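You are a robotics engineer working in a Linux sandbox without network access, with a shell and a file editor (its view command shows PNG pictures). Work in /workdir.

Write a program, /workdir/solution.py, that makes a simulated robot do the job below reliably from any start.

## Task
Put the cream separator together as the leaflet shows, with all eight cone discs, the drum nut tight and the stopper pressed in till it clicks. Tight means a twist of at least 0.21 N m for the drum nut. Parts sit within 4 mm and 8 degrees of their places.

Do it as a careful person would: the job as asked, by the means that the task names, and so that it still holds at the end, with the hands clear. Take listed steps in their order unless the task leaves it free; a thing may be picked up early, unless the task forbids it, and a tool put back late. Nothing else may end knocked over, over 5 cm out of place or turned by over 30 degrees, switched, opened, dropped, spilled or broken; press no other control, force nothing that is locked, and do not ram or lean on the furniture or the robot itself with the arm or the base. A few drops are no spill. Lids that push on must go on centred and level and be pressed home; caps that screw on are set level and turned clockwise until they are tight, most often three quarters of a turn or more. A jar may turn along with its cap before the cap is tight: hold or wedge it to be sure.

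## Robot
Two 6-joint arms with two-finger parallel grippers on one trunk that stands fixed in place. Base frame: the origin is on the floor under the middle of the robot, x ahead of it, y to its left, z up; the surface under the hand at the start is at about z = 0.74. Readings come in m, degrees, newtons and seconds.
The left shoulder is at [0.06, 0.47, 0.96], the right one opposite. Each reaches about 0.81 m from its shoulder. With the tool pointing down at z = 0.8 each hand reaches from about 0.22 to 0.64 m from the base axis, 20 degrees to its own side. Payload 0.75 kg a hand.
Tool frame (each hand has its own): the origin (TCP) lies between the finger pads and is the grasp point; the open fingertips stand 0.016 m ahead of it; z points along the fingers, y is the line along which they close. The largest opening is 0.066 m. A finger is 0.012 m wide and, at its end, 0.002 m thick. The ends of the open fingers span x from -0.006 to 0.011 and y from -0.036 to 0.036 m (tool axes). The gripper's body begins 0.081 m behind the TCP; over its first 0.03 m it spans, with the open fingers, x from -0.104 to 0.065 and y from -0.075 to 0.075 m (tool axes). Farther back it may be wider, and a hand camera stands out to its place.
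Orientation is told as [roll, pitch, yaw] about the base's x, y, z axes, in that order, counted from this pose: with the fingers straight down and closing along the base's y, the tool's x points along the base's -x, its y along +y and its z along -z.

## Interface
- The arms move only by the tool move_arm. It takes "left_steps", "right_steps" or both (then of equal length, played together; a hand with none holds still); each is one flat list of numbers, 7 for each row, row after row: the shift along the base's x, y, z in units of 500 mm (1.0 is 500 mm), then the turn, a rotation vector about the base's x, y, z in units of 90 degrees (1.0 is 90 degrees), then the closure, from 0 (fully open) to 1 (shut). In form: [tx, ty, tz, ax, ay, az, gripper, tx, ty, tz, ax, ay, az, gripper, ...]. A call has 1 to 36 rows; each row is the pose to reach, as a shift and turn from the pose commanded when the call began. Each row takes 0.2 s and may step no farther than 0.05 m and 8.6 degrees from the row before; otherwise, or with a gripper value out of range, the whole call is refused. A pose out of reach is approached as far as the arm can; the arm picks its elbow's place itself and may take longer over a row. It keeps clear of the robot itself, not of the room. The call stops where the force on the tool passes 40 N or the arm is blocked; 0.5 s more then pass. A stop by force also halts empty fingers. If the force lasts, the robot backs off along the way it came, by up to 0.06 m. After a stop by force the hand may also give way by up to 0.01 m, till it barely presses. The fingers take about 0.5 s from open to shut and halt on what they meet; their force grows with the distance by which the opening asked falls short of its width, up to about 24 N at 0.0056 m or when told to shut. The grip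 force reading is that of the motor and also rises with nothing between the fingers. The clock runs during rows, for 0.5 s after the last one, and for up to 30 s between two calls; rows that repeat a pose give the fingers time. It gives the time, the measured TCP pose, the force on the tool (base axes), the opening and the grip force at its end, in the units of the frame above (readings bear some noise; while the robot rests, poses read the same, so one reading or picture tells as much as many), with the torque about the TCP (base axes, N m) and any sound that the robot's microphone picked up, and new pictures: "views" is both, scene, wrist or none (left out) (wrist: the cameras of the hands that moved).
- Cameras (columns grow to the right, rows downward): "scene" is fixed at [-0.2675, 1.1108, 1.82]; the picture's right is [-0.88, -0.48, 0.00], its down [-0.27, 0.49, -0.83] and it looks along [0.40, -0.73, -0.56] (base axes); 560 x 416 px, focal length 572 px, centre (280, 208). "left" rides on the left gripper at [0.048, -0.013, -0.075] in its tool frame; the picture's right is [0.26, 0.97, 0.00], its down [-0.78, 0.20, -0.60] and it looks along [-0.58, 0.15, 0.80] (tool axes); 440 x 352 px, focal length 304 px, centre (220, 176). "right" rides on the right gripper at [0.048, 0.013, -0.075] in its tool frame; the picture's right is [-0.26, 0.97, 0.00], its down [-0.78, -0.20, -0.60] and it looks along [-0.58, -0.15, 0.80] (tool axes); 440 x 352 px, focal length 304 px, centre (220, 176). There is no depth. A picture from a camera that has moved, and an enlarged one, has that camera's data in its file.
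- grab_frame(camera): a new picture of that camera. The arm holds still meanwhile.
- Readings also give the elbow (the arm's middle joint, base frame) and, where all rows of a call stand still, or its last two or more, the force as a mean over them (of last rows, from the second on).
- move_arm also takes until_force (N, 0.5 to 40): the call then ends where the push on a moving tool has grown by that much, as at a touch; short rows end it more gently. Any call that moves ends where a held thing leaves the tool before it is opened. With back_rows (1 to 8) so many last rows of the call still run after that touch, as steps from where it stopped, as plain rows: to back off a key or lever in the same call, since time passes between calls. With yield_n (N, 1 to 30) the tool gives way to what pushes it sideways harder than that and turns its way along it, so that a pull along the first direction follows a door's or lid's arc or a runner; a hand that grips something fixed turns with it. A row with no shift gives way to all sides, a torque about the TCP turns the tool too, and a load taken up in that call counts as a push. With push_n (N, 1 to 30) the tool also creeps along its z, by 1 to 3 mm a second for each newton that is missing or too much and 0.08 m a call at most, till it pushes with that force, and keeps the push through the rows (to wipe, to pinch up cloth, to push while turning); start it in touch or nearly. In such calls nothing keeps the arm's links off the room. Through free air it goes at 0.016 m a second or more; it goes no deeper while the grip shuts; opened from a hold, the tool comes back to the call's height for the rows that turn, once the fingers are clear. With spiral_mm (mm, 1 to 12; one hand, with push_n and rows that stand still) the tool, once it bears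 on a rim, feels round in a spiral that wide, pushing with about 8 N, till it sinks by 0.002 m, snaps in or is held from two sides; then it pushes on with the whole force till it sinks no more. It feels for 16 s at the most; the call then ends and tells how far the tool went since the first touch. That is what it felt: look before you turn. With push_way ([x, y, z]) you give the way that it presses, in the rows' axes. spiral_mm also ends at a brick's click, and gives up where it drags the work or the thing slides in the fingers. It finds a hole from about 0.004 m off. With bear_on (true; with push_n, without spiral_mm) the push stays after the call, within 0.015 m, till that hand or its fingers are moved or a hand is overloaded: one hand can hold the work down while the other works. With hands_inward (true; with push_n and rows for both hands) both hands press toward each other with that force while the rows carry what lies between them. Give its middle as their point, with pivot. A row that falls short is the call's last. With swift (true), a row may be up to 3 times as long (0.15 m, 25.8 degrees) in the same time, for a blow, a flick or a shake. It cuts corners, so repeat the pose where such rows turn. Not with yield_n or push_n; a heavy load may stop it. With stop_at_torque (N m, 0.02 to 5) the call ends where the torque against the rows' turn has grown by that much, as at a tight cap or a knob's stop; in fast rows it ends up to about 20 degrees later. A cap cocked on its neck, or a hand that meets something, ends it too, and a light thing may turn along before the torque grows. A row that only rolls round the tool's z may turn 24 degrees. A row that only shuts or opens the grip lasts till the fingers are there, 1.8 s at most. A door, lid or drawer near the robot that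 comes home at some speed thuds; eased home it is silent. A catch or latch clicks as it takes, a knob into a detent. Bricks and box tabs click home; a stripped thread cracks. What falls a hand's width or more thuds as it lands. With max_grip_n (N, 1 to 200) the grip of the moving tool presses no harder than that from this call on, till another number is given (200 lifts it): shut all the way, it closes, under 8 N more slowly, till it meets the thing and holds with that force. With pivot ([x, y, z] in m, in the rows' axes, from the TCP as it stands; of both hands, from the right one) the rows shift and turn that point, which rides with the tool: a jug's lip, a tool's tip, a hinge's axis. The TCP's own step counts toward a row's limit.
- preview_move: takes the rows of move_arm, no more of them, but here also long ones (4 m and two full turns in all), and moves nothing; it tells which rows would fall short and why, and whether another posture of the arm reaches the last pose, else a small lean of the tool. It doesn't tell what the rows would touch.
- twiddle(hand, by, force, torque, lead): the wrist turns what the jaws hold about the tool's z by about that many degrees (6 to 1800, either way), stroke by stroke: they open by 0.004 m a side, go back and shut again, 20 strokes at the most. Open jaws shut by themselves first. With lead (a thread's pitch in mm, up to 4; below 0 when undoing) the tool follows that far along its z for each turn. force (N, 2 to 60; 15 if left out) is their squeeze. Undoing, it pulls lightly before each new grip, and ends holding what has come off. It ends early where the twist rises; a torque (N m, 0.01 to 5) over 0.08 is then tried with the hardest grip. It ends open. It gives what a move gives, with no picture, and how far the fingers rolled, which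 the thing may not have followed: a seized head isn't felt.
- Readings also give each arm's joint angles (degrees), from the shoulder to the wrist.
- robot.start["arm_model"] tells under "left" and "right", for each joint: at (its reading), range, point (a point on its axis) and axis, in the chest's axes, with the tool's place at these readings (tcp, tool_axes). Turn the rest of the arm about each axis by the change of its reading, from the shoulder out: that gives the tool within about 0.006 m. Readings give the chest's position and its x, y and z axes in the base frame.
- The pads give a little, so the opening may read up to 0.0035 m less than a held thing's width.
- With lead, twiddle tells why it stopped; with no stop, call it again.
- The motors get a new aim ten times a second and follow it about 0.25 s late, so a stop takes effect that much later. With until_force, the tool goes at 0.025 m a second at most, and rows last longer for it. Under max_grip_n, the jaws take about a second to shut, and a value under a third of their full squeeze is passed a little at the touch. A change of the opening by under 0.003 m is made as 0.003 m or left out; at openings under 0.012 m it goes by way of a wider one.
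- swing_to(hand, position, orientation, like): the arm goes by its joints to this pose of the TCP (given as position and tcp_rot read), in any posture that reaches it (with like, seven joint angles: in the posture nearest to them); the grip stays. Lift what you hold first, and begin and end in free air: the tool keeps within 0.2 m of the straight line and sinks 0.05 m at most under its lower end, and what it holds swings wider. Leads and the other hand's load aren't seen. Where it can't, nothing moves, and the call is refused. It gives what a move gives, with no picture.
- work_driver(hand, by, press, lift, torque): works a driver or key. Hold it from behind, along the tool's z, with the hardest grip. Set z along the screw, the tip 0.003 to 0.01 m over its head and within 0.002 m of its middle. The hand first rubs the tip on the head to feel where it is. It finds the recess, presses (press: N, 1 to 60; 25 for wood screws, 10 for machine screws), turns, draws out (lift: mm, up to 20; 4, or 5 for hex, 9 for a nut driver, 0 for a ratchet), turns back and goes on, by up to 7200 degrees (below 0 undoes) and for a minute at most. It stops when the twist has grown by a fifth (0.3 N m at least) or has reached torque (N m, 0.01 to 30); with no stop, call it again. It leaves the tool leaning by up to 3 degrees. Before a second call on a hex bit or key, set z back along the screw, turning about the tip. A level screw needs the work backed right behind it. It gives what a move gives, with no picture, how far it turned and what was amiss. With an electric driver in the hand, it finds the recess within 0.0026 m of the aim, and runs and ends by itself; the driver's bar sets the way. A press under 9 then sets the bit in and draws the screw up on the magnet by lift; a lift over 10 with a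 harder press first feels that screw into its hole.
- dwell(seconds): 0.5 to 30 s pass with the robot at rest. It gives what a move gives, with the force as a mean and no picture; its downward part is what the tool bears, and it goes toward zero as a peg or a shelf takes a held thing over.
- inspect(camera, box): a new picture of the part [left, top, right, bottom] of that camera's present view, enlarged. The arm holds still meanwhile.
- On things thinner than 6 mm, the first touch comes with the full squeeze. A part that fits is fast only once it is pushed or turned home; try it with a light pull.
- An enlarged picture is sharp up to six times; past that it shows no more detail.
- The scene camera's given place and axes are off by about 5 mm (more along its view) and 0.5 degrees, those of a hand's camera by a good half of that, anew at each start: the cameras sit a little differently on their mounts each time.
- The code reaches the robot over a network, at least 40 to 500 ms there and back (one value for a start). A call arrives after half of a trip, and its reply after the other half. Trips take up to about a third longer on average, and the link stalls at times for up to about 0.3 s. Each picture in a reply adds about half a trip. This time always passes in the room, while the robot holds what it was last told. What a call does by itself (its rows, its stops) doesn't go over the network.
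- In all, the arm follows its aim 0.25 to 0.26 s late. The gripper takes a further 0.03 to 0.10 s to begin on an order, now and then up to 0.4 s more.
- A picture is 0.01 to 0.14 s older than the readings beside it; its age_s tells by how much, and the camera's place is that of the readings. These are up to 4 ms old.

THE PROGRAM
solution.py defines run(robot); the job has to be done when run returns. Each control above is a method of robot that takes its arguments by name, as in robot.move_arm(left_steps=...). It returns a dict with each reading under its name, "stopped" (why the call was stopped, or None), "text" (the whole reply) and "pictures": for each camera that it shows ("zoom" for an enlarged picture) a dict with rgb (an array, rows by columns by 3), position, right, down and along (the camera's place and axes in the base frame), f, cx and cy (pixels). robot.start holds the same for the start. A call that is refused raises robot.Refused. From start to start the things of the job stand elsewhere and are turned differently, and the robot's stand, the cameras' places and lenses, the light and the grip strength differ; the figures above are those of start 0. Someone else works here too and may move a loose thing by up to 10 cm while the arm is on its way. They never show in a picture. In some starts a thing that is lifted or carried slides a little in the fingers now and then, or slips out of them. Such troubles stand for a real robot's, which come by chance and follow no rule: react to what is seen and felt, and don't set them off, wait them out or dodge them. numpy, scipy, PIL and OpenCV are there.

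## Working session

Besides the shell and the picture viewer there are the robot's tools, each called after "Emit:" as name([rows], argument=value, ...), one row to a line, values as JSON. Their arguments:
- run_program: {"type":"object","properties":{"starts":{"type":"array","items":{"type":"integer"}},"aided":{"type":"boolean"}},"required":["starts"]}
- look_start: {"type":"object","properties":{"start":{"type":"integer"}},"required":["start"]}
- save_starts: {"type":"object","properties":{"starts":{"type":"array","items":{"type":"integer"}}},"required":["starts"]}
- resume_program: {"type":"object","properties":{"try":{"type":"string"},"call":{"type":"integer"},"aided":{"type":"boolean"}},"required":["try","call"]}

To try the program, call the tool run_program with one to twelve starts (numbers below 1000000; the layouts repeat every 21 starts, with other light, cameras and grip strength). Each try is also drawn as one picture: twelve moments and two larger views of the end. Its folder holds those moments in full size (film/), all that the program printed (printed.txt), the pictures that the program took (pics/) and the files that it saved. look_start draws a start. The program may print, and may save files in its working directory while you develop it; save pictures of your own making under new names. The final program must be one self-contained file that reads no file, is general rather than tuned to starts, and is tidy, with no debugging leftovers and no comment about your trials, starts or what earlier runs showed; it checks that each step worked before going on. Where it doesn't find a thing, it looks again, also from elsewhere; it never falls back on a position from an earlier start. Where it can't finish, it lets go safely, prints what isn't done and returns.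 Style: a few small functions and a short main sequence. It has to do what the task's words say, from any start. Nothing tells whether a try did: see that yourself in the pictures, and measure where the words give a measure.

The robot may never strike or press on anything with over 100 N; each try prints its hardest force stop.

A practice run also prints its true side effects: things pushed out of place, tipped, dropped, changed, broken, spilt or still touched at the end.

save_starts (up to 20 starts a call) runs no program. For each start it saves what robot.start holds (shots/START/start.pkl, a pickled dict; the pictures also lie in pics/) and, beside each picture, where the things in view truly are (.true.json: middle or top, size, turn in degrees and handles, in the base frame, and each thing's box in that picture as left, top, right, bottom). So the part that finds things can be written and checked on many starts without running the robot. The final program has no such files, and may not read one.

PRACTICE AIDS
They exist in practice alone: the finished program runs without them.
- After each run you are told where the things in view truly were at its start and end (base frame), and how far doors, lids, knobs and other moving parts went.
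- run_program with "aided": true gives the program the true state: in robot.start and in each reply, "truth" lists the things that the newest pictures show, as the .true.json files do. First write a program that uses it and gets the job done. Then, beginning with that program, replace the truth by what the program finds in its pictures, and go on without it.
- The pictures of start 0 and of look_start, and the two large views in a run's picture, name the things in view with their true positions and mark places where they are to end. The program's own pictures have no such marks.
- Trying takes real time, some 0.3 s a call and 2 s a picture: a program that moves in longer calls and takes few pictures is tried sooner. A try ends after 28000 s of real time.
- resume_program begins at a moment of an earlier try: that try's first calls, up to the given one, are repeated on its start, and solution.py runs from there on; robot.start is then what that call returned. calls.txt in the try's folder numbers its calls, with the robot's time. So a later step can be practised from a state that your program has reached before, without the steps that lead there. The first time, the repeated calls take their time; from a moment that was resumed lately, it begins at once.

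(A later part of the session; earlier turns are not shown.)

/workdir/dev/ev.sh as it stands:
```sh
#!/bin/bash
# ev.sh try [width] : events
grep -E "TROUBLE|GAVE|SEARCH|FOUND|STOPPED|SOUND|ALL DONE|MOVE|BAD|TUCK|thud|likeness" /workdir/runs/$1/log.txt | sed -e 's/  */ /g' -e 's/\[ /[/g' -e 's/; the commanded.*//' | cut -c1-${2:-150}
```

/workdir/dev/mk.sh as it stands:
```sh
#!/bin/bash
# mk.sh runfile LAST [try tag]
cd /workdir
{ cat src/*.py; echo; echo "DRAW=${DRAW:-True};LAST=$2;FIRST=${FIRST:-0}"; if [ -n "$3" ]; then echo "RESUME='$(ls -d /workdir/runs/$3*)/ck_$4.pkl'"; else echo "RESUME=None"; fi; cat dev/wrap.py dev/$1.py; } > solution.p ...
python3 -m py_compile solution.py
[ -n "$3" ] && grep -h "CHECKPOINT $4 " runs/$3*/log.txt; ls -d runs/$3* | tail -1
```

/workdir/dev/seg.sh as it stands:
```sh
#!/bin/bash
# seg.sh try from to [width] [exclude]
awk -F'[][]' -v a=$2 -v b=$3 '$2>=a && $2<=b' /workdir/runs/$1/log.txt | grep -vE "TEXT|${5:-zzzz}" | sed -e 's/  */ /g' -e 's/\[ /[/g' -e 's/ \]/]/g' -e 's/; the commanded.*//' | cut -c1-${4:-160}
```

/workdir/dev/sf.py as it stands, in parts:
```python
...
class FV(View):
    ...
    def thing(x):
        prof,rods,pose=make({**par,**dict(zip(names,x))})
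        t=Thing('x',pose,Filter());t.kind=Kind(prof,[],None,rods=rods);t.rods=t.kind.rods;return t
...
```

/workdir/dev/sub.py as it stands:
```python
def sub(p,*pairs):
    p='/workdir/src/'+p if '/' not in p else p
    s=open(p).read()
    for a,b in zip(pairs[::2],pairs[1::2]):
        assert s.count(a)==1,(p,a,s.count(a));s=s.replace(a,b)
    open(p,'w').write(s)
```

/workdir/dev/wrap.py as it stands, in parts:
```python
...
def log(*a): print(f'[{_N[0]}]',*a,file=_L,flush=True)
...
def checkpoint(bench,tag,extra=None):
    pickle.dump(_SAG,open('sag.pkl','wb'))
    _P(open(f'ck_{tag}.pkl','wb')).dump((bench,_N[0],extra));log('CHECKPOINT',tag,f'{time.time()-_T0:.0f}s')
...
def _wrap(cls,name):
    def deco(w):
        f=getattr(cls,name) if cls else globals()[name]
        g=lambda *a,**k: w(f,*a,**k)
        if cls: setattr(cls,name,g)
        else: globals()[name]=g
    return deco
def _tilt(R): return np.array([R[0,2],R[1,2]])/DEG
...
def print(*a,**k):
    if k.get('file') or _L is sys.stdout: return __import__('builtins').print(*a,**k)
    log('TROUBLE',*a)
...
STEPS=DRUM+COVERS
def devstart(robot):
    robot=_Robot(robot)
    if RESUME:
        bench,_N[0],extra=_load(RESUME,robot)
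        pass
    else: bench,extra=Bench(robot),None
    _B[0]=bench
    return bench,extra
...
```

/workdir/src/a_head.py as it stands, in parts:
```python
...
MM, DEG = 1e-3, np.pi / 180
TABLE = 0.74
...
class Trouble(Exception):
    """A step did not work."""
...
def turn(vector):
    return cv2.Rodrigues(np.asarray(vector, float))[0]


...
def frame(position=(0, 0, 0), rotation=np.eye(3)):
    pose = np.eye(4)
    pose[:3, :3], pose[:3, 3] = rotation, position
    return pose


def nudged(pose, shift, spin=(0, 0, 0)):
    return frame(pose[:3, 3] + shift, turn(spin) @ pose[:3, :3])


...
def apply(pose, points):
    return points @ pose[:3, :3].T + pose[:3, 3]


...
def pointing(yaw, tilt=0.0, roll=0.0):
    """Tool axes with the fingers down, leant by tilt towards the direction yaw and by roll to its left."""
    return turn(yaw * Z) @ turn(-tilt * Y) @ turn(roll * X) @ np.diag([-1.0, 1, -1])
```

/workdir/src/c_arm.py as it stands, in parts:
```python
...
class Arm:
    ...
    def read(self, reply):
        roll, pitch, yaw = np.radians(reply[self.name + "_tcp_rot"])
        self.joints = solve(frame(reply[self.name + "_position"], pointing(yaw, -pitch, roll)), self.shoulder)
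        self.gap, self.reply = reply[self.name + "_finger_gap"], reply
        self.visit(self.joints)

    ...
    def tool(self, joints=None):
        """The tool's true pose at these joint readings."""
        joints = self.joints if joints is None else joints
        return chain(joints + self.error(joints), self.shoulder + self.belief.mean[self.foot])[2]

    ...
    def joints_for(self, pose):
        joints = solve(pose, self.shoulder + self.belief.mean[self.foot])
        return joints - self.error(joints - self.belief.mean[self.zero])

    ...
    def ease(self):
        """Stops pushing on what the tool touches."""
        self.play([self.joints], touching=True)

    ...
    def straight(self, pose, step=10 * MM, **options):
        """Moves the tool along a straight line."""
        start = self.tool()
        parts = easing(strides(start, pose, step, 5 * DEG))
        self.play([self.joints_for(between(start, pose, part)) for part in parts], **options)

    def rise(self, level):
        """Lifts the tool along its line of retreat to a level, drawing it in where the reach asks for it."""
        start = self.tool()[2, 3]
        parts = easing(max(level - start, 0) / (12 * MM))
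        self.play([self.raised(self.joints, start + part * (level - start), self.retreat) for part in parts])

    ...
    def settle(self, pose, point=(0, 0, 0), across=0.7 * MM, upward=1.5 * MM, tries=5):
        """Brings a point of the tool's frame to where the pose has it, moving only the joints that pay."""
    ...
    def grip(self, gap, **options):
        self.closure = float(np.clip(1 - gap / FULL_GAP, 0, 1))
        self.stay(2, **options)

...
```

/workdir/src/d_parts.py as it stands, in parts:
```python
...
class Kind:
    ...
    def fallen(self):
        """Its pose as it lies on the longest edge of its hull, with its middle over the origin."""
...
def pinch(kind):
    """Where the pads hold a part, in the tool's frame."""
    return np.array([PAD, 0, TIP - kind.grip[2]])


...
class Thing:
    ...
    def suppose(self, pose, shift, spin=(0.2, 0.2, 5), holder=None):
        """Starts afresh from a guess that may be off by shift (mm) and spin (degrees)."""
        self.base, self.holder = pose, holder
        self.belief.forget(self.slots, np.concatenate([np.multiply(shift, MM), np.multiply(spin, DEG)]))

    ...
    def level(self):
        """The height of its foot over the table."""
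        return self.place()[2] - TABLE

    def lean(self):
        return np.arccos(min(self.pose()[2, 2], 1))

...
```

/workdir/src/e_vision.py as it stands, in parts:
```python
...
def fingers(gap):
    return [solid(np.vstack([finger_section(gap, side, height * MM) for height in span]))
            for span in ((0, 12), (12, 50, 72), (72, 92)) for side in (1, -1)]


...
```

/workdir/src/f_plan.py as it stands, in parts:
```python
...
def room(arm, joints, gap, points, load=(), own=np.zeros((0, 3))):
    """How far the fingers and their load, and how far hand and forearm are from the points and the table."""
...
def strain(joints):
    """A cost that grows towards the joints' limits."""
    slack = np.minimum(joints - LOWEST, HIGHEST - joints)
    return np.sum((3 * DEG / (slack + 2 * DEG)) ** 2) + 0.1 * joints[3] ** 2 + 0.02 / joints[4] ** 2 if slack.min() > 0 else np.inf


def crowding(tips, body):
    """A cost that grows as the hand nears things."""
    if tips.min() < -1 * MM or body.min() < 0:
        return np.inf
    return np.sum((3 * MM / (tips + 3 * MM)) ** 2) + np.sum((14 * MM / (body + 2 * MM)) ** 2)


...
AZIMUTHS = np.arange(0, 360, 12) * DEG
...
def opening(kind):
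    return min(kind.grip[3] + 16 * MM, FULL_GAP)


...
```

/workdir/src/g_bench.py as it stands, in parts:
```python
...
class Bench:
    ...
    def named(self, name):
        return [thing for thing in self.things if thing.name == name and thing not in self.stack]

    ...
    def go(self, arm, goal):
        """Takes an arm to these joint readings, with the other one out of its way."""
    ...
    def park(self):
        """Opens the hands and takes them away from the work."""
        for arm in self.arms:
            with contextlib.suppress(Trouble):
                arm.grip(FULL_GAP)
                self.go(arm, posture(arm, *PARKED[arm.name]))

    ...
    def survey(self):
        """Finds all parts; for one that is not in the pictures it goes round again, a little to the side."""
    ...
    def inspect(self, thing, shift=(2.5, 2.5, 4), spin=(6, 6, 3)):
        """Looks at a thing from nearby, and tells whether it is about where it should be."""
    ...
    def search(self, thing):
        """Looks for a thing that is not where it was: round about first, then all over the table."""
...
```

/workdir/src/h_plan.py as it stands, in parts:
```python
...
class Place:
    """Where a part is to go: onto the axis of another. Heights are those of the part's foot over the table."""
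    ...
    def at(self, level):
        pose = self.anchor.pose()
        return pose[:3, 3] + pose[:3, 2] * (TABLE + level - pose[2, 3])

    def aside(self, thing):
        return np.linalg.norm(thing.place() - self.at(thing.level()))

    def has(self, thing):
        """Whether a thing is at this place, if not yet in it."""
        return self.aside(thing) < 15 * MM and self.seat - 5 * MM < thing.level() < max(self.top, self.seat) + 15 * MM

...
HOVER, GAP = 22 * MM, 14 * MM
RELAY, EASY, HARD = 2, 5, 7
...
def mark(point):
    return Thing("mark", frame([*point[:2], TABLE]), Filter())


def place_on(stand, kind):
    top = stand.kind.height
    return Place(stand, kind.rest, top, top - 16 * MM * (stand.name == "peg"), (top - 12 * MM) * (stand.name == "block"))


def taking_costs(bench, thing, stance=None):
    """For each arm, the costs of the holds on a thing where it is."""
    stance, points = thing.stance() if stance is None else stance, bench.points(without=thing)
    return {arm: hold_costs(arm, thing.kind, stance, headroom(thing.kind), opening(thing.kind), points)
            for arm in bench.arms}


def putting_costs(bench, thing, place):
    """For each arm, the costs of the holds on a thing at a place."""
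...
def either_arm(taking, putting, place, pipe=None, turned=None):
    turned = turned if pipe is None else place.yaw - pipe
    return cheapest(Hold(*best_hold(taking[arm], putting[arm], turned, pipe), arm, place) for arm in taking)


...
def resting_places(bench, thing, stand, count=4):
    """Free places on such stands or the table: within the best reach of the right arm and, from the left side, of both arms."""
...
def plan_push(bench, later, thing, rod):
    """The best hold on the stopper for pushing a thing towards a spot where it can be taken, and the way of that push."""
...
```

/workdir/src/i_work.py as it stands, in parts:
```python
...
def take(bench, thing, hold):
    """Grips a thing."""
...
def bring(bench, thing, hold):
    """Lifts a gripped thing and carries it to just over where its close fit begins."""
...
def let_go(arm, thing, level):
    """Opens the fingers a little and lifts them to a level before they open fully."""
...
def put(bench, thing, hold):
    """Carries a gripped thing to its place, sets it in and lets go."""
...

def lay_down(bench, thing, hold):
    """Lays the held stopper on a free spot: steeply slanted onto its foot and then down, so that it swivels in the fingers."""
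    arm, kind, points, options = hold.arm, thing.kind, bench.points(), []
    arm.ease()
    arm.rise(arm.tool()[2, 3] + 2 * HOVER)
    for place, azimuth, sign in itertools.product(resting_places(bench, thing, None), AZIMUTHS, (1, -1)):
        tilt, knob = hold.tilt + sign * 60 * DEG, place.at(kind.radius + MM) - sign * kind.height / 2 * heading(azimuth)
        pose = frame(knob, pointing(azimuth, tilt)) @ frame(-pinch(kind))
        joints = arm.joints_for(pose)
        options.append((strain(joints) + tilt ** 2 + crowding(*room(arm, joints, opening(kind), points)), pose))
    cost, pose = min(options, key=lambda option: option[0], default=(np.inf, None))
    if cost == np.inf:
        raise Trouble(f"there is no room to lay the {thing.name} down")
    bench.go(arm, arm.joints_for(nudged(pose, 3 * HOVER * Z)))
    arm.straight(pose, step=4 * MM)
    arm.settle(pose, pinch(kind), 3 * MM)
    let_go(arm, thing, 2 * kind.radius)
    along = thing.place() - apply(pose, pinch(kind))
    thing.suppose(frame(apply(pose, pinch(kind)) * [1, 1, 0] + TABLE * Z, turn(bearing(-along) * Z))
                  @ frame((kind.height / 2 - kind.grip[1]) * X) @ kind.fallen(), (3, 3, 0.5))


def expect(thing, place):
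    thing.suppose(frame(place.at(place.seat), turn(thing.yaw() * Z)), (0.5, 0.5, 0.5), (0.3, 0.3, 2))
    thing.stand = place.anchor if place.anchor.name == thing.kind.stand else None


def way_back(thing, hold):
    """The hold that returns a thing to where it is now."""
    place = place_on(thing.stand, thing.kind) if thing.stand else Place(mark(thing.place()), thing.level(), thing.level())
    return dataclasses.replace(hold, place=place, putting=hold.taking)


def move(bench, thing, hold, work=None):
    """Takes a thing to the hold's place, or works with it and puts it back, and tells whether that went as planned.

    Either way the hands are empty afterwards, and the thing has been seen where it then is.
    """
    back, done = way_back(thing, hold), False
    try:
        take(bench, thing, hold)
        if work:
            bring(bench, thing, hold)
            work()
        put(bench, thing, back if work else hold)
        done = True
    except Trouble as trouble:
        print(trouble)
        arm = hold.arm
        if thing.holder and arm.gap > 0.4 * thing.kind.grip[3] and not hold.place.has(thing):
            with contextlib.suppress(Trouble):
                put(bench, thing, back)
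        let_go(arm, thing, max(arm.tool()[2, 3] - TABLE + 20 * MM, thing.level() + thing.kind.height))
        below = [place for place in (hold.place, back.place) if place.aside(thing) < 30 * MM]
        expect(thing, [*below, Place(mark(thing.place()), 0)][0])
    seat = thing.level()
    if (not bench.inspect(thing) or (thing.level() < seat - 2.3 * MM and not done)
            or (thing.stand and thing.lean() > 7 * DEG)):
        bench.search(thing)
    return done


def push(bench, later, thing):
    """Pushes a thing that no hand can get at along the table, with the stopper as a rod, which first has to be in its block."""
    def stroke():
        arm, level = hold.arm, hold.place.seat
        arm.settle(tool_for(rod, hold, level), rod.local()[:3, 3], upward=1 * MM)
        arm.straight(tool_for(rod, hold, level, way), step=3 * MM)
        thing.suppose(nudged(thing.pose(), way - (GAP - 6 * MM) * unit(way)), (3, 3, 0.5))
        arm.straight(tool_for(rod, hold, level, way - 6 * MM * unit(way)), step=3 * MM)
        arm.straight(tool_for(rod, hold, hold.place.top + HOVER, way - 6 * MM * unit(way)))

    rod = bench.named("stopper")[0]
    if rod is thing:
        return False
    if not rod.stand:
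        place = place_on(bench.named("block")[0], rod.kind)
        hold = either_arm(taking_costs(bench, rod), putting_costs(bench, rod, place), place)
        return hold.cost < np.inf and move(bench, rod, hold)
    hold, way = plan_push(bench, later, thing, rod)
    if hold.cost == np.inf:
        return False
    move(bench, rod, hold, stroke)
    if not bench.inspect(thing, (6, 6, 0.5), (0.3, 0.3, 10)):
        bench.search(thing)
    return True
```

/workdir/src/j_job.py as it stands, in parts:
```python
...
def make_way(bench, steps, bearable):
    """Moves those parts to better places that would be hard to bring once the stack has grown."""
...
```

```bash
cd /workdir; cat > /tmp/e2.py <<'E'
exec(open('dev/sub.py').read())
s=open('src/i_work.py').read()
a=s.index('def lay_down'); b=s.index('def expect(')
s=s[:a]+'''def lay_down(bench, thing, hold):
    """Lays the held stopper on a free spot: steeply slanted onto its foot and then down, so that it swivels in the fingers."""
    arm, kind, points, options = hold.arm, thing.kind, bench.points(), []
    arm.ease()
    arm.rise(arm.tool()[2, 3] + 2 * HOVER)
    for place, azimuth, slant in itertools.product(resting_places(bench, thing, None), AZIMUTHS, (60 * DEG, -60 * DEG)):
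        lying = frame(place.at(0), turn((azimuth + np.pi * (slant > 0)) * Z)) @ kind.fallen()
        pose = frame(apply(lying, kind.grip[1] * Z), pointing(azimuth, hold.tilt + slant)) @ frame(-pinch(kind))
        joints = arm.joints_for(pose)
        cost = strain(joints) + crowding(*room(arm, joints, opening(kind), points)) + (hold.tilt + slant) ** 2
        options.append((cost, pose, lying))
    cost, pose, lying = min(options, key=lambda option: option[0], default=(np.inf, None, None))
    if cost == np.inf:
        raise Trouble(f"there is no room to lay the {thing.name} down")
    bench.go(arm, arm.joints_for(nudged(pose, 3 * HOVER * Z)))
    arm.straight(nudged(pose, 2 * MM * Z), step=4 * MM)
    arm.settle(pose, pinch(kind), 3 * MM)
    let_go(arm, thing, 2 * kind.radius)
    thing.suppose(lying, (3, 3, 0.5))


'''+s[b:]
a=s.index('def move(bench'); b=s.index('def push(bench')
s=s[:a]+'''def break_off(bench, thing, hold, back):
    """Frees the hand after a mishap, setting down what it still holds, and guesses where that leaves the thing."""
    arm = hold.arm
    if thing.holder and arm.gap > 0.4 * thing.kind.grip[3] and (thing.kind.slender or not hold.place.has(thing)):
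        with contextlib.suppress(Trouble):
            return (lay_down if thing.kind.slender else put)(bench, thing, back)
    let_go(arm, thing, max(arm.tool()[2, 3] - TABLE + 20 * MM, thing.level() + thing.kind.height))
    below = [place for place in (hold.place, back.place) if place.aside(thing) < 30 * MM]
    expect(thing, [*below, Place(mark(thing.place()), 0)][0])


def move(bench, thing, hold, work=None):
    """Takes a thing to the hold's place, or works with it and puts it back, and tells whether that went as planned.

    Either way the hands are empty afterwards, and the thing has been seen where it then is.
    """
    back, upright, done = way_back(thing, hold), thing.lean() < 45 * DEG, False
    try:
        take(bench, thing, hold)
        if work:
            bring(bench, thing, hold)
            work()
            (put if upright else lay_down)(bench, thing, back)
        else:
            put(bench, thing, hold)
        done = True
    except Trouble as trouble:
        print(trouble)
        break_off(bench, thing, hold, back)
    seat = thing.level()
    if (not bench.inspect(thing) or (thing.level() < seat - 2.3 * MM and not done)
            or (thing.stand and thing.lean() > 7 * DEG)):
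        bench.search(thing)
    return done


'''+s[b:]
open('src/i_work.py','w').write(s)
sub('i_work.py','''with the stopper as a rod, which first has to be in its block."""''','''with the stopper as a rod, or readies the stopper for that."""''',
'''    if not rod.stand:
        place = place_on(bench.named("block")[0], rod.kind)
        hold = either_arm(taking_costs(bench, rod), putting_costs(bench, rod, place), place)
        return hold.cost < np.inf and move(bench, rod, hold)
    hold, way = plan_push(bench, later, thing, rod)
    if hold.cost == np.inf:
        return False
    move(bench, rod, hold, stroke)
    if not bench.inspect(thing, (6, 6, 0.5), (0.3, 0.3, 10)):
        bench.search(thing)
    return True
''','''    hold, way = plan_push(bench, later, thing, rod)
    if hold.cost < np.inf:
        move(bench, rod, hold, stroke)
        if not bench.inspect(thing, (6, 6, 0.5), (0.3, 0.3, 10)):
            bench.search(thing)
    elif not rod.stand:
        place = place_on(bench.named("block")[0], rod.kind)
        hold = either_arm(taking_costs(bench, rod), putting_costs(bench, rod, place), place)
        if hold.cost < np.inf:
            move(bench, rod, hold)
    return hold.cost < np.inf
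''')
E
python3 /tmp/e2.py; cat dev/r12.py; cat dev/r7.py; cat dev/r10.py
```

```text
_DROPPED=[];_RNG=np.random.default_rng(int(time.time()*1000)%100000)
@_wrap(None,'measure_held')
def _(f,b,t):
    f(b,t)
    if _DROPPED.count(t.name)<1+(t.name=='cone disc') and np.linalg.norm((t.place()-b.stack[0].place())[:2])>.08:
        _DROPPED.append(t.name);arm=t.holder
        sh=_RNG.uniform(5,30)*MM*heading(_RNG.uniform(0,6.28))+20*MM*Z
        sp=_RNG.uniform(0,35 if t.kind.tall else 8)*DEG*arm.tool()[:3,1]*_RNG.choice([-1,1])
        log(' TROUBLE test drop',t.name,sh/MM,np.linalg.norm(sp)/DEG)
        arm.straight(nudged(arm.tool(),20*MM*Z));arm.straight(nudged(arm.tool(),sh-20*MM*Z,sp))
        arm.grip(min(arm.gap+12*MM,FULL_GAP));arm.gap=0;raise Trouble('dropped')
def run(robot):
    bench,first=devstart(robot)
    try:
        if first is None:
            bench.survey();first=FIRST
            for t in bench.things: log(t.name,t.place().round(4).tolist(),round(bearing(t.pose()[:3,0])/DEG))
        for i in range(first,LAST):
            checkpoint(bench,i,i);log('STEP',i,STEPS[i].name)
            if i in (0,14): make_way(bench,*((COVERS,EASY) if i else (STEPS,2*HARD-3)))
            assemble(bench,STEPS[i])
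        checkpoint(bench,LAST,LAST);log('ALL DONE')
    except Trouble as e: log('GAVE UP',e)
    bench.park()
_po=Step.place
def _pl(s,bench):
    p=_po(s,bench);p.top=max(p.top,0.209);return p
Step.place=_pl
def run(robot):
    bench,first=devstart(robot)
    try:
        if first is None:
            bench.survey();first=FIRST
            for t in bench.things: log(t.name,t.place().round(4).tolist(),round(bearing(t.pose()[:3,0])/DEG))
        for i in range(first,LAST):
            checkpoint(bench,i,i);log('STEP',i,STEPS[i].name)
            if i in (0,14): make_way(bench,*((COVERS,EASY) if i else (STEPS,2*HARD-3)))
            assemble(bench,STEPS[i])
        checkpoint(bench,LAST,LAST);log('ALL DONE')
    except Trouble as e: log('GAVE UP',e)
    bench.park()
def nest(bench, thing, hold):
    arm, place, uphill = hold.arm, hold.place, heading(hold.putting)
    off=3*MM*hold.side*heading(hold.putting+np.pi/2)
    for shift, level in ((3, place.entry + 3 * MM), (2, place.release), (1, place.release)):
        measure_held(bench, thing)
        pose = tool_for(thing, hold, level, shift * MM * uphill+off*(shift==1))
        if shift > 1:
            arm.straight(pose, step=3 * MM)
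        arm.settle(pose, thing.local()[:3, 3], 0.5 * MM, 1 * MM)
@_wrap(None,'tuck')
def _(f,b,t,p):
    log(' TUCK',_rel(b,t));f(b,t,p);log(' TUCKED',_rel(b,t))
def run(robot):
    bench,first=devstart(robot)
    try:
        bench.survey()
        for i in (0,1,12,13):
            checkpoint(bench,i,i);log('STEP',i,STEPS[i].name)
            assemble(bench,STEPS[i])
        log('STEP',14,'ALL DONE')
    except Trouble as e: log('GAVE UP',e)
    bench.park()
```

```bash
cd /workdir; cat > dev/r13.py <<'E'
@_wrap(None,'lay_down')
def _(f,b,t,h):
    log(' MOVE laydown');r=f(b,t,h);log(' MOVED laydown',t.place().round(3).tolist(),_tilt(t.pose()));return r
@_wrap(None,'feel')
def _(f,t,h,g,o):
    f(t,h,g,o);log(' MOVE peck',round(t.level()/MM,1))
def run(robot):
    bench,first=devstart(robot)
    try:
        bench.survey()
        checkpoint(bench,0,0)
        make_way(bench,STEPS,2*HARD-3)
        rod=bench.named('stopper')[0]
        def to_block():
            place = place_on(bench.named("block")[0], rod.kind)
            hold = either_arm(taking_costs(bench, rod), putting_costs(bench, rod, place), place,None,0 if rod.stand else None)
            log(' MOVE plan',hold.cost)
            if hold.cost<np.inf:
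                if rod.stand: move(bench,rod,hold,lambda:bench.go(hold.arm,hold.arm.joints_for(nudged(hold.arm.tool(),[-.08,0,.1]))) or setattr(rod,'stand',None))
                else: move(bench,rod,hold)
            return hold
        hold=to_block()
        if rod.stand:
            hold=either_arm(taking_costs(bench, rod),taking_costs(bench, rod),place_on(rod.stand,rod.kind),None,0)
            def bad(): raise Trouble('test')
            hold.place=Place(mark(rod.place()+[-.01,0,0]),.06,.06)
            move(bench,rod,hold,bad)
        to_block()
        log('STEP',1,'ALL DONE')
    except Trouble as e: log('GAVE UP',e)
    bench.park()
E
sed -i 's/^        if rod.stand: move(bench,rod,hold,lambda.*//' dev/r13.py
python3 - <<'E'
s=open('/workdir/dev/r13.py').read()
s=s.replace("if rod.stand: move(bench,rod,hold,lambda:bench.go(hold.arm,hold.arm.joints_for(nudged(hold.arm.tool(),[-.08,0,.1]))) or setattr(rod,'stand',None))","if rod.stand: hold.place=Place(mark(rod.place()+[-.03,0,0]),.12,.12);move(bench,rod,hold,lambda:0)")
s=s.replace("mark(rod.place()+[-.01,0,0]),.06,.06","mark(rod.place()+[-.03,0,0]),.08,.08")
open('/workdir/dev/r13.py','w').write(s)
E
DRAW=True dev/mk.sh r13 1
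```

```text
runs/047_start57
```

Emit:
run_program(starts=[36,45], aided=true)

```text
start 36: the program ran to its end; ended at 652 s after 425 calls; force stops 0; side effects: none; picture: runs/048_start36/film.png
truly, at the start (base frame, m): drum base middle [0.299, -0.221, 0.787], turned -101.0 degrees; sealing ring middle [0.358, -0.331, 0.754], turned -64.0 degrees; disc carrier middle [0.556, 0.038, 0.769], turned -97.0 degrees; cone disc middle [0.329, 0.171, 0.771], turned -94.0 degrees; cone disc middle [0.324, 0.085, 0.771], turned -94.0 degrees; cone disc middle [0.318, -0.001, 0.771], turned -94.0 degrees; cone disc middle [0.313, -0.086, 0.771], turned -94.0 degrees; cone disc middle [0.415, 0.166, 0.771], turned -94.0 degrees; cone disc middle [0.409, 0.08, 0.771], turned -94.0 degrees; cone disc middle [0.404, -0.006, 0.771], turned -94.0 degrees; cone disc middle [0.399, -0.092, 0.771], turned -94.0 degrees; necked top disc middle [0.538, 0.141, 0.759], turned -71.0 degrees; drum hood middle [0.523, -0.058, 0.777], turned 45.0 degrees; skim milk spout middle [0.316, -0.513, 0.779], turned -95.0 degrees; cream spout middle [0.458, -0.507, 0.756], turned -85.0 degrees; float chamber middle [0.498, -0.792, 0.76], turned 89.0 degrees
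truly, at the end (base frame, m): drum base middle [0.299, -0.221, 0.787], turned -101.0 degrees; sealing ring middle [0.358, -0.331, 0.754], turned -64.0 degrees; disc carrier middle [0.556, 0.038, 0.769], turned -97.0 degrees; cone disc middle [0.329, 0.171, 0.771], turned -94.0 degrees; cone disc middle [0.324, 0.085, 0.771], turned -94.0 degrees; cone disc middle [0.318, -0.001, 0.771], turned -94.0 degrees; cone disc middle [0.313, -0.086, 0.771], turned -94.0 degrees; cone disc middle [0.415, 0.166, 0.771], turned -94.0 degrees; cone disc middle [0.409, 0.08, 0.771], turned -94.0 degrees; cone disc middle [0.404, -0.006, 0.771], turned -94.0 degrees; cone disc middle [0.399, -0.092, 0.771], turned -94.0 degrees; necked top disc middle [0.538, 0.141, 0.759], turned -71.0 degrees; drum hood middle [0.523, -0.058, 0.777], turned 45.0 degrees; skim milk spout middle [0.316, -0.513, 0.779], turned -95.0 degrees; cream spout middle [0.458, -0.507, 0.756], turned -85.0 degrees; float chamber middle [0.498, -0.792, 0.76], turned 89.0 degrees

start 45: the program ran to its end; ended at 296 s after 114 calls; force stops 0; side effects: none; picture: runs/048_start45/film.png
truly, at the start (base frame, m): drum base middle [0.323, -0.112, 0.787], turned -78.0 degrees; sealing ring middle [0.333, -0.234, 0.754], turned -93.0 degrees; disc carrier middle [0.525, 0.259, 0.769], turned -107.0 degrees; cone disc middle [0.292, 0.261, 0.771], turned -85.0 degrees; cone disc middle [0.299, 0.175, 0.771], turned -85.0 degrees; cone disc middle [0.306, 0.09, 0.771], turned -85.0 degrees; cone disc middle [0.314, 0.004, 0.771], turned -85.0 degrees; cone disc middle [0.377, 0.268, 0.771], turned -85.0 degrees; cone disc middle [0.385, 0.183, 0.771], turned -85.0 degrees;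 cone disc middle [0.392, 0.097, 0.771], turned -85.0 degrees; cone disc middle [0.399, 0.011, 0.771], turned -85.0 degrees; necked top disc middle [0.637, 0.168, 0.759], turned -81.0 degrees; drum hood middle [0.523, 0.151, 0.777], turned 21.0 degrees; skim milk spout middle [0.322, -0.395, 0.779], turned -91.0 degrees; cream spout middle [0.497, -0.309, 0.756], turned 55.0 degrees; float chamber middle [0.47, -0.586, 0.76], turned 156.0 degrees
truly, at the end (base frame, m): drum base middle [0.323, -0.112, 0.787], turned -78.0 degrees; sealing ring middle [0.333, -0.234, 0.754], turned -93.0 degrees; disc carrier middle [0.525, 0.259, 0.769], turned -107.0 degrees; cone disc middle [0.292, 0.261, 0.771], turned -85.0 degrees; cone disc middle [0.299, 0.175, 0.771], turned -85.0 degrees; cone disc middle [0.306, 0.09, 0.771], turned -85.0 degrees; necked top disc middle [0.637, 0.168, 0.759], turned -81.0 degrees; drum hood middle [0.523, 0.151, 0.777], turned 21.0 degrees; skim milk spout middle [0.322, -0.395, 0.779], turned -91.0 degrees; cream spout middle [0.496, -0.309, 0.756], turned 55.0 degrees; float chamber middle [0.47, -0.586, 0.76], turned 156.0 degrees; milk float middle [0.53, 0.016, 0.749], turned -45.0 degrees; milk tank middle [0.74, -0.614, 0.785], turned 147.0 degrees; drum nut middle [0.647, -0.033, 0.746], turned -72.0 degrees
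```

```bash
cd /workdir; dev/ev.sh 048_start36 140; dev/ev.sh 048_start45 140; tail -5 runs/048_start45/log.txt | cut -c1-200; cat runs/048_start45/printed.txt | tail
```

```text
[46] MOVE stopper [0.668, -0.417, 0.745] right cost 30.4 tilt 10 side 1 az 0 24 to mark [0.694, -0.347]
[97] MOVE peck 33.3
[110] MOVE peck 35.4
[124] MOVE peck 22.1
[132] MOVED True stopper rel [132.1 -109. -0.7] lean [1.9 -0.1] yaw 1 aside 79.2 over -6.5
[134] MOVE stopper [0.657, -0.417, 0.74] right cost 6.0 tilt 10 side 1 az 0 24 to mark [0.706, -0.292]
[187] MOVE peck 18.7
[195] MOVED True stopper rel [128.7 -110.8 -0.6] lean [1.4 -0.4] yaw -1 aside 137.1 over -6.5
[197] MOVE float [0.73, -0.243, 0.74] right cost 8.0 tilt 38 side 1 az 12 72 to mark [0.34, -0.75]
[227] MOVED True float rel [-185. -441.4 -3.6] lean [3.1 -0.9] yaw 62 aside 0.5 over -2.1
[227] MOVE plan 0.6379698302221908
[227] MOVE stopper [0.654, -0.419, 0.739] right cost 0.6 tilt 10 side 1 az 24 24 to mark [0.624, -0.419]
[254] MOVE peck 32.4
[268] MOVE peck 33.0
[277] MOVE peck 33.0
[290] MOVE peck 33.4
[304] MOVE peck 32.9
[316] MOVE peck 34.9
[329] MOVE peck 34.4
[342] MOVE peck 34.3
[351] MOVE peck 34.3
[361] MOVE peck 24.6
[369] MOVED True stopper rel [126.9 -110.8 0.7] lean [1.2 0.2] yaw -1 aside 28.2 over -119.2
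[369] MOVE stopper [0.652, -0.419, 0.741] right cost 0.8 tilt 10 side 1 az 36 36 to mark [0.622, -0.419]
[390] TROUBLE test
[390] MOVE laydown
[394] SOUND thud
[394] TEXT heard: thud
[398] MOVED False stopper rel [92.5 -109.3 97.9] lean [-15.5 -9.5] yaw -1 aside 4.9 over 19.8
[398] MOVE plan 0.40389143583202286
[398] MOVE stopper [0.617, -0.417, 0.838] right cost 0.4 tilt 10 side 1 az 336 12 to block [0.649, -0.42]
[412] look r free BAD sup 0.07/402 ch [0. -0.2 -0.1 -0. -0. 0.1] stopper rel [73.3 -91.1 97.3] lean [-16.8 -7.9] | 
[412] TROUBLE the stopper is not where it was
[417] look r free BAD sup 0.03/309 ch [0. 0. 0. 0. 0. 0.] stopper rel [92.5 -109.3 97.9] lean [0. 0.] | bowl:0.49/189/1
[419] look r free BAD sup 0.06/316 ch [0. 0. 0. 0. 0. 0.] stopper rel [92.5 -109.3 97.9] lean [0. 0.] | 
[421] MOVED False stopper rel [93.4 -133.4 107.8] lean [-3.9 -1.5] yaw -8 aside 37.3 over 103.5
[421] STEP 1 ALL DONE
[46] MOVE stopper [0.659, -0.298, 0.744] right cost 58.5 tilt 30 side 1 az 48 36 to mark [0.63, -0.074]
[85] MOVE peck 24.3
[92] look r free BAD sup 0.04/252 ch [0. 0. 0. 0. 0. 0.] stopper rel [136.5 -151.4 4.7] lean [0. 0.] | 
[94] look r free BAD sup 0.08/262 ch [0. 0. 0. 0. 0. 0.] stopper rel [136.6 -151.4 4.7] lean [0. 0.] | 
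[96] look r free BAD sup 0.19/189 ch [0. 0. 0. 0. 0. 0.] stopper rel [136.4 -151.5 4.7] lean [0. 0.] | hous:0.43/520/2
[96] SEARCH stopper [0.658, -0.297, 0.745]
[104] likeness [0.572, -0.382, 0.746] 86 0.56 False
[104] likeness [0.572, -0.382, 0.747] 86 0.45 True
[104] likeness [0.582, -0.382, 0.751] 91 0.36 True
[106] FOUND stopper [0.573, -0.384, 0.745]
[106] MOVED True stopper rel [51.4 -238.6 5. ] lean [-18.8 54.1] yaw 109 aside 315.0 over 4.9
[109] MOVE plan inf
[109] MOVE plan inf
[109] STEP 1 ALL DONE
[109] STEP 1 ALL DONE
[110]   grip 66.0 -> 66.0 0.1 moved [-2.6  0.5 -1. ]
[112]   go right [-30. -20. 117.   0.  84.  -0.] err [-0.8  0.5 -1.2] 2.6s
[113]   grip 66.0 -> 66.0 0.0 moved [-0.4 -0.  -0.2]
[114]   go left [ 20. -20. 117.   0.  84.   0.] err [-0.5 -0.9 -1.1] 0.3s
```

```bash
cd /workdir; dev/seg.sh 048_start36 240 316 150 "zzz"; echo; dev/seg.sh 048_start36 385 400 170
```

```text
[240] straight to z 227.9 err [-1.1 1. -4.9] F [5.1, 0.4, -4.8] gap 22.2 foot 121.1
[242] look r held sup 0.72/284 ch [-0.1 -0. -0.1 0. -0.1 -0.] stopper rel [99.2 -109.4 151.3] lean [-0.5 -0.3] | 
[243] go right [3. 50. 41. 7. 81. -16.] err [0.5 1.1 3.7] 0.7s
[244] look r held sup 0.72/288 ch [0.8 0.3 -0.1 -0.2 0.5 0.1] stopper rel [127.9 -109.9 60.4] lean [-0.2 -0.1] | 
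[245] straight to z 143.8 err [-4.8 0.1 -9.1] F [1.1, 1.2, 4.8] gap 22.2 foot 32.9
[246] look r held sup 0.79/256 ch [-0.8 -0.2 0.2 0.1 -0.5 -0.] stopper rel [120.3 -111.8 33.] lean [0.8 -0.] | 
[252] settle [-5.8 0.2 0.] -> [0.7 -0.5 -0.] rot [0.2 -0.3 0.1] calls 6 F [16.2, 0.7, 7.3]
[253] straight to z 128.8 err [3.6 0.8 5.6] F [6.5, -0.1, 8.3] gap 22.2 foot 32.4
[254] straight to z 125.8 err [3.2 1. 8.5] F [-9.0, -0.2, 5.5] gap 22.2 foot 32.4
[254] MOVE peck 32.4
[256] look r held sup 0.71/279 ch [6.1 1.2 -1.4 -0.8 4.1 0.3] stopper rel [128.1 -111.4 32.6] lean [2.1 0.7] | 
[257] straight to z 140.6 err [-0.7 3.7 -4.] F [20.7, 2.1, -1.1] gap 22.2 foot 34.8
[258] straight to z 140.6 err [0.4 1.3 -0.3] F [20.3, 2.2, -1.0] gap 22.2 foot 38.5
[259] look r held sup 0.71/279 ch [0.3 -0.1 -0.1 0. 0.3 0.1] stopper rel [127.2 -110.6 38.8] lean [-0.2 0.1] | 
[265] settle [0.8 0.9 1.9] -> [-0.5 0. 2.7] rot [0.2 0. -0.3] calls 6 F [12.2, 0.9, -2.3]
[266] straight to z 135.3 err [-1.6 -0.9 0.] F [-8.9, -0.4, 3.5] gap 22.2 foot 33.6
[267] straight to z 132.3 err [0.2 -0.2 2.7] F [8.3, -0.7, 6.2] gap 22.2 foot 33.2
[268] straight to z 129.3 err [1.5 0.3 5.5] F [10.4, 0.8, 8.8] gap 22.2 foot 33.0
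[268] MOVE peck 33.0
[270] look r held sup 0.75/260 ch [3.5 -0.6 -0.7 0.3 2.5 -0.2] stopper rel [125.8 -112.6 33.] lean [1.7 1.1] | 
[271] straight to z 141.1 err [-2.2 3.8 -3.6] F [18.4, 1.3, -2.5] gap 22.2 foot 35.6
[272] look r held sup 0.75/259 ch [0.2 0.1 -0. -0.1 0.2 0.] stopper rel [122.5 -108.1 35.6] lean [1. 0.2] | 
[274] settle [-4.8 3.2 -1.5] -> [0.4 0. 0.1] rot [-0.1 -0.1 0.7] calls 2 F [17.9, 1.1, -2.0]
[275] straight to z 133.2 err [-0.8 -0.2 1.9] F [18.1, 1.3, 0.6] gap 22.2 foot 33.2
[276] straight to z 130.2 err [-0.3 -0.3 4.7] F [-12.4, -1.2, 3.9] gap 22.2 foot 33.0
[277] straight to z 127.2 err [1.4 0.2 7.7] F [-10.0, 0.0, 4.7] gap 22.2 foot 33.0
[277] MOVE peck 33.0
[279] look r held sup 0.74/252 ch [1.9 -0.2 -0.5 0.1 1.4 0.] stopper rel [128.6 -111.7 33.1] lean [0.5 0.5] | 
[280] straight to z 141.2 err [-1.4 0.3 -2.6] F [19.3, 2.3, -2.2] gap 22.2 foot 36.5
[281] look r held sup 0.77/252 ch [0.9 0.4 -0.4 -0.2 0.6 0.1] stopper rel [124.3 -111.2 36.7] lean [1. 0.1] | 
[287] settle [-1.3 -0.6 -0.4] -> [-2.7 -0.7 -0.7] rot [-0.1 1. 0.1] calls 6 F [-2.0, 0.3, -5.2]
[288] straight to z 132.4 err [-1.7 -0.1 3.] F [14.6, 0.8, 2.1] gap 22.2 foot 33.5
[289] straight to z 129.4 err [0.2 0.8 6.] F [-5.4, -0.7, 6.9] gap 22.2 foot 33.6
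[290] straight to z 126.4 err [2. 1.5 8.9] F [-10.0, -1.4, 6.9] gap 22.2 foot 33.4
[290] MOVE peck 33.4
[292] look r held sup 0.73/244 ch [3.1 0.7 -0.8 -0.4 2.3 0.2] stopper rel [126.9 -109.2 33.2] lean [1.3 0.6] | 
[293] straight to z 141.5 err [-1.9 2.9 -3.6] F [18.0, 1.8, -2.5] gap 22.2 foot 35.7
[294] straight to z 141.5 err [-0.8 -0.1 -0.9] F [12.5, 2.1, -3.7] gap 22.2 foot 38.5
[295] look r held sup 0.76/239 ch [0.4 -0.1 -0.2 0.1 0.4 0.] stopper rel [124.2 -110.8 38.7] lean [0.5 0.3] | 
[301] settle [-1.9 1.8 1.3] -> [0. -0.4 2.2] rot [-0.3 -0.1 -0.5] calls 6 F [5.9, -0.4, -3.6]
[302] straight to z 135.6 err [-0.5 1.5 -0.3] F [-2.8, 1.8, 4.1] gap 22.2 foot 33.3
[303] straight to z 132.6 err [1.3 2.2 2.4] F [10.7, 1.6, 8.0] gap 22.2 foot 32.9
[304] straight to z 129.6 err [1.4 2.3 5.4] F [10.9, 0.7, 8.2] gap 22.2 foot 32.9
[304] MOVE peck 32.9
[306] look r held sup 0.74/234 ch [7.4 0.5 -3.8 -0.5 4.9 -0.3] stopper rel [121.5 -112.7 34.] lean [4. 1.4] | 
[307] straight to z 141.7 err [-2. 2. -3.5] F [16.7, 1.6, -3.4] gap 22.2 foot 37.0
[308] look r held sup 0.74/233 ch [3.6 0.2 -2.5 -0.2 2.5 -0.2] stopper rel [119. -112.1 37.9] lean [3.2 0.9] | 
[313] settle [-8.2 -2.2 -0.5] -> [0.5 0.2 0.1] rot [-0.1 -0.4 -0.2] calls 5 F [9.5, 0.1, -3.9]
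[314] straight to z 133.1 err [0. 2.1 2.4] F [-12.7, 0.4, 1.6] gap 22.2 foot 34.9
[315] straight to z 130.1 err [1.8 1.5 5.2] F [-0.3, -0.1, 6.0] gap 22.2 foot 34.8
[316] straight to z 127.1 err [3.2 1.1 8.3] F [6.6, 0.4, 7.9] gap 22.2 foot 34.9
[316] MOVE peck 34.9

[385] grip 0.0 -> 22.2 32.8 moved [-0.4 0.1 1.8]
[387] look r held sup 0.73/296 ch [1.5 1. -1.6 -0.7 0.6 0.1] stopper rel [123.7 -113. 57.2] lean [1.5 -0.4] | 
[388] go right [3. 39. 54. 9. 79. -28.] err [-0.1 -2.5 1.1] 0.7s
[389] look r held sup 0.75/296 ch [-0.8 -0.3 -0. 0.2 -0.5 -0.] stopper rel [98. -113.8 103.4] lean [-1. 0.1] | hous:0.29/216/2
[390] straight to z 190.0 err [-0.9 0.1 0.2] F [-3.9, -0.9, 1.7] gap 22.2 foot 87.2
[390] TROUBLE test
[390] MOVE laydown
[394] SOUND thud
[394] grip 32.2 -> 32.1 0.0 moved [2.1 -0. 3.4]
[396] grip 66.0 -> 66.0 0.1 moved [0. 0.2 2.1]
[397] go right [3. 37. 47. 3. 95. -16.] err [-1.3 -0.2 -0.8] 0.4s
[398] look r free sup 0.30/205 ch [-4.6 1.7 17.9 9.6 -15.7 0.2] stopper rel [92.5 -109.3 97.9] lean [-15.5 -9.5] | 
[398] MOVED False stopper rel [92.5 -109.3 97.9] lean [-15.5 -9.5] yaw -1 aside 4.9 over 19.8
[398] MOVE plan 0.40389143583202286
[398] MOVE stopper [0.617, -0.417, 0.838] right cost 0.4 tilt 10 side 1 az 336 12 to block [0.649, -0.42]
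[399] grip 66.0 -> 66.0 0.0 moved [-0.6 0.2 -0.4]
[400] go right [2. 19. 85. 8. 50. 30.] err [-0.3 3.3 0.1] 0.8s
```

```bash
cd /workdir; dev/seg.sh 048_start45 46 92 170 "zzz"
```

```text
[46] CHECKPOINT 0 82s
[46] MOVE stopper [0.659, -0.298, 0.744] right cost 58.5 tilt 30 side 1 az 48 36 to mark [0.63, -0.074]
[47] grip 66.0 -> 66.0 0.1 moved [-2.7 -0.3 -0.6]
[49] go right [9. 44. 61. 24. 53. -50.] err [0.9 -4.2 2.4] 3.5s
[50] look r free sup 0.79/244 ch [-0.6 0.2 -0.2 0.2 0. -0.1] stopper rel [137.1 -151.9 4.1] lean [-0. -0.1] | 
[51] straight to z 125.3 err [0.3 -1.2 -1.8] F [-2.8, -1.2, 2.4] gap 39.1 
[52] settle [0.3 -1.3 -1.8] -> [0.4 0.9 -0.9] rot [0.3 -0. 0.1] calls 1 F [0.1, 0.1, 2.9]
[53] straight to z 107.3 err [0.8 1.1 1.3] F [2.9, -0.2, 3.1] gap 39.1 
[55] settle [0.8 1.2 1.3] -> [-0.3 1. -1.1] rot [0.1 -0.1 0.5] calls 2 F [-3.5, -0.4, 3.0]
[56] look r free sup 0.66/328 ch [0.1 0. 0.3 -0.1 -0. 0.] stopper rel [137.2 -152. 4.4] lean [-0. -0.1] | 
[61] settle [-0.1 1.2 -1.3] -> [-0.2 1.1 0.1] rot [-0.9 0.6 -0.5] calls 5 F [-8.5, -2.6, 1.9]
[62] grip 0.0 -> 22.0 33.1 moved [0.1 0.1 0.]
[64] go right [34. 46. 63. 3. 31. -4.] err [2.1 0.8 2.9] 2.0s
[65] straight to z 120.9 err [-0.1 -0.9 0.] F [2.9, 0.6, 3.3] gap 21.7 foot 19.7
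[65] settle [-0.1 -0.5 0.] -> [-0.1 -0.5 0.] rot [0.3 0.1 -0.5] calls 0 F [2.9, 0.6, 3.3]
[66] straight to z 113.3 err [-0.8 0.3 -0.6] F [3.1, 0.9, 3.8] gap 21.7 foot 11.6
[68] settle [-0.2 0.5 5.6] -> [0. 0.1 -0.2] rot [-0.3 -0.6 0.7] calls 2 F [-2.4, -1.3, 4.6]
[69] straight to z 107.3 err [5.5 -9.3 -0.1] F [-16.7, -15.8, 4.3] gap 22.0 foot 5.8
[70] straight to z 107.3 err [-4.2 5.1 -0.4] F [20.5, 14.6, -1.6] gap 22.0 foot 5.6
[71] straight to z 134.7 err [-4.4 5.3 -7.5] F [0.3, 1.8, -6.0] gap 22.0 foot 25.6
[73] go right [10. 43. 59. 22. 56. -47.] err [1.2 -0.1 3.1] 2.3s
[74] straight to z 145.5 err [0. -0.5 -2.9] F [5.0, 1.1, 3.0] gap 22.0 foot 39.1
[80] settle [-0.3 -1.1 0.1] -> [0.7 0.8 -0.3] rot [0.3 0.1 -0.3] calls 6 F [0.1, 0.6, 1.5]
[81] straight to z 136.1 err [2.4 -0.9 3.8] F [-2.9, -0.6, 1.6] gap 22.0 foot 36.5
[82] straight to z 133.1 err [2.3 0.5 4.5] F [-7.1, -1.2, 1.8] gap 22.0 foot 34.2
[83] straight to z 130.1 err [3.5 -1. 5.2] F [4.7, 0.5, 3.3] gap 22.0 foot 31.9
[84] straight to z 127.1 err [0.9 -0. 2.1] F [-16.1, -3.6, -0.7] gap 22.0 foot 25.8
[85] straight to z 124.1 err [2.4 -0.2 3.6] F [6.6, 1.0, 2.4] gap 22.0 foot 24.3
[85] MOVE peck 24.3
[88] grip 32.0 -> 31.9 0.1 moved [-1.5 -0. -0.4]
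[90] grip 66.0 -> 66.0 0.1 moved [0.8 0.4 0.8]
[91] go right [7. 35. 71. 16. 59. -47.] err [0.8 0.4 -1.6] 0.7s
[92] look r free BAD sup 0.04/252 ch [0. 0. 0. 0. 0. 0.] stopper rel [136.5 -151.4 4.7] lean [0. 0.] | 
```

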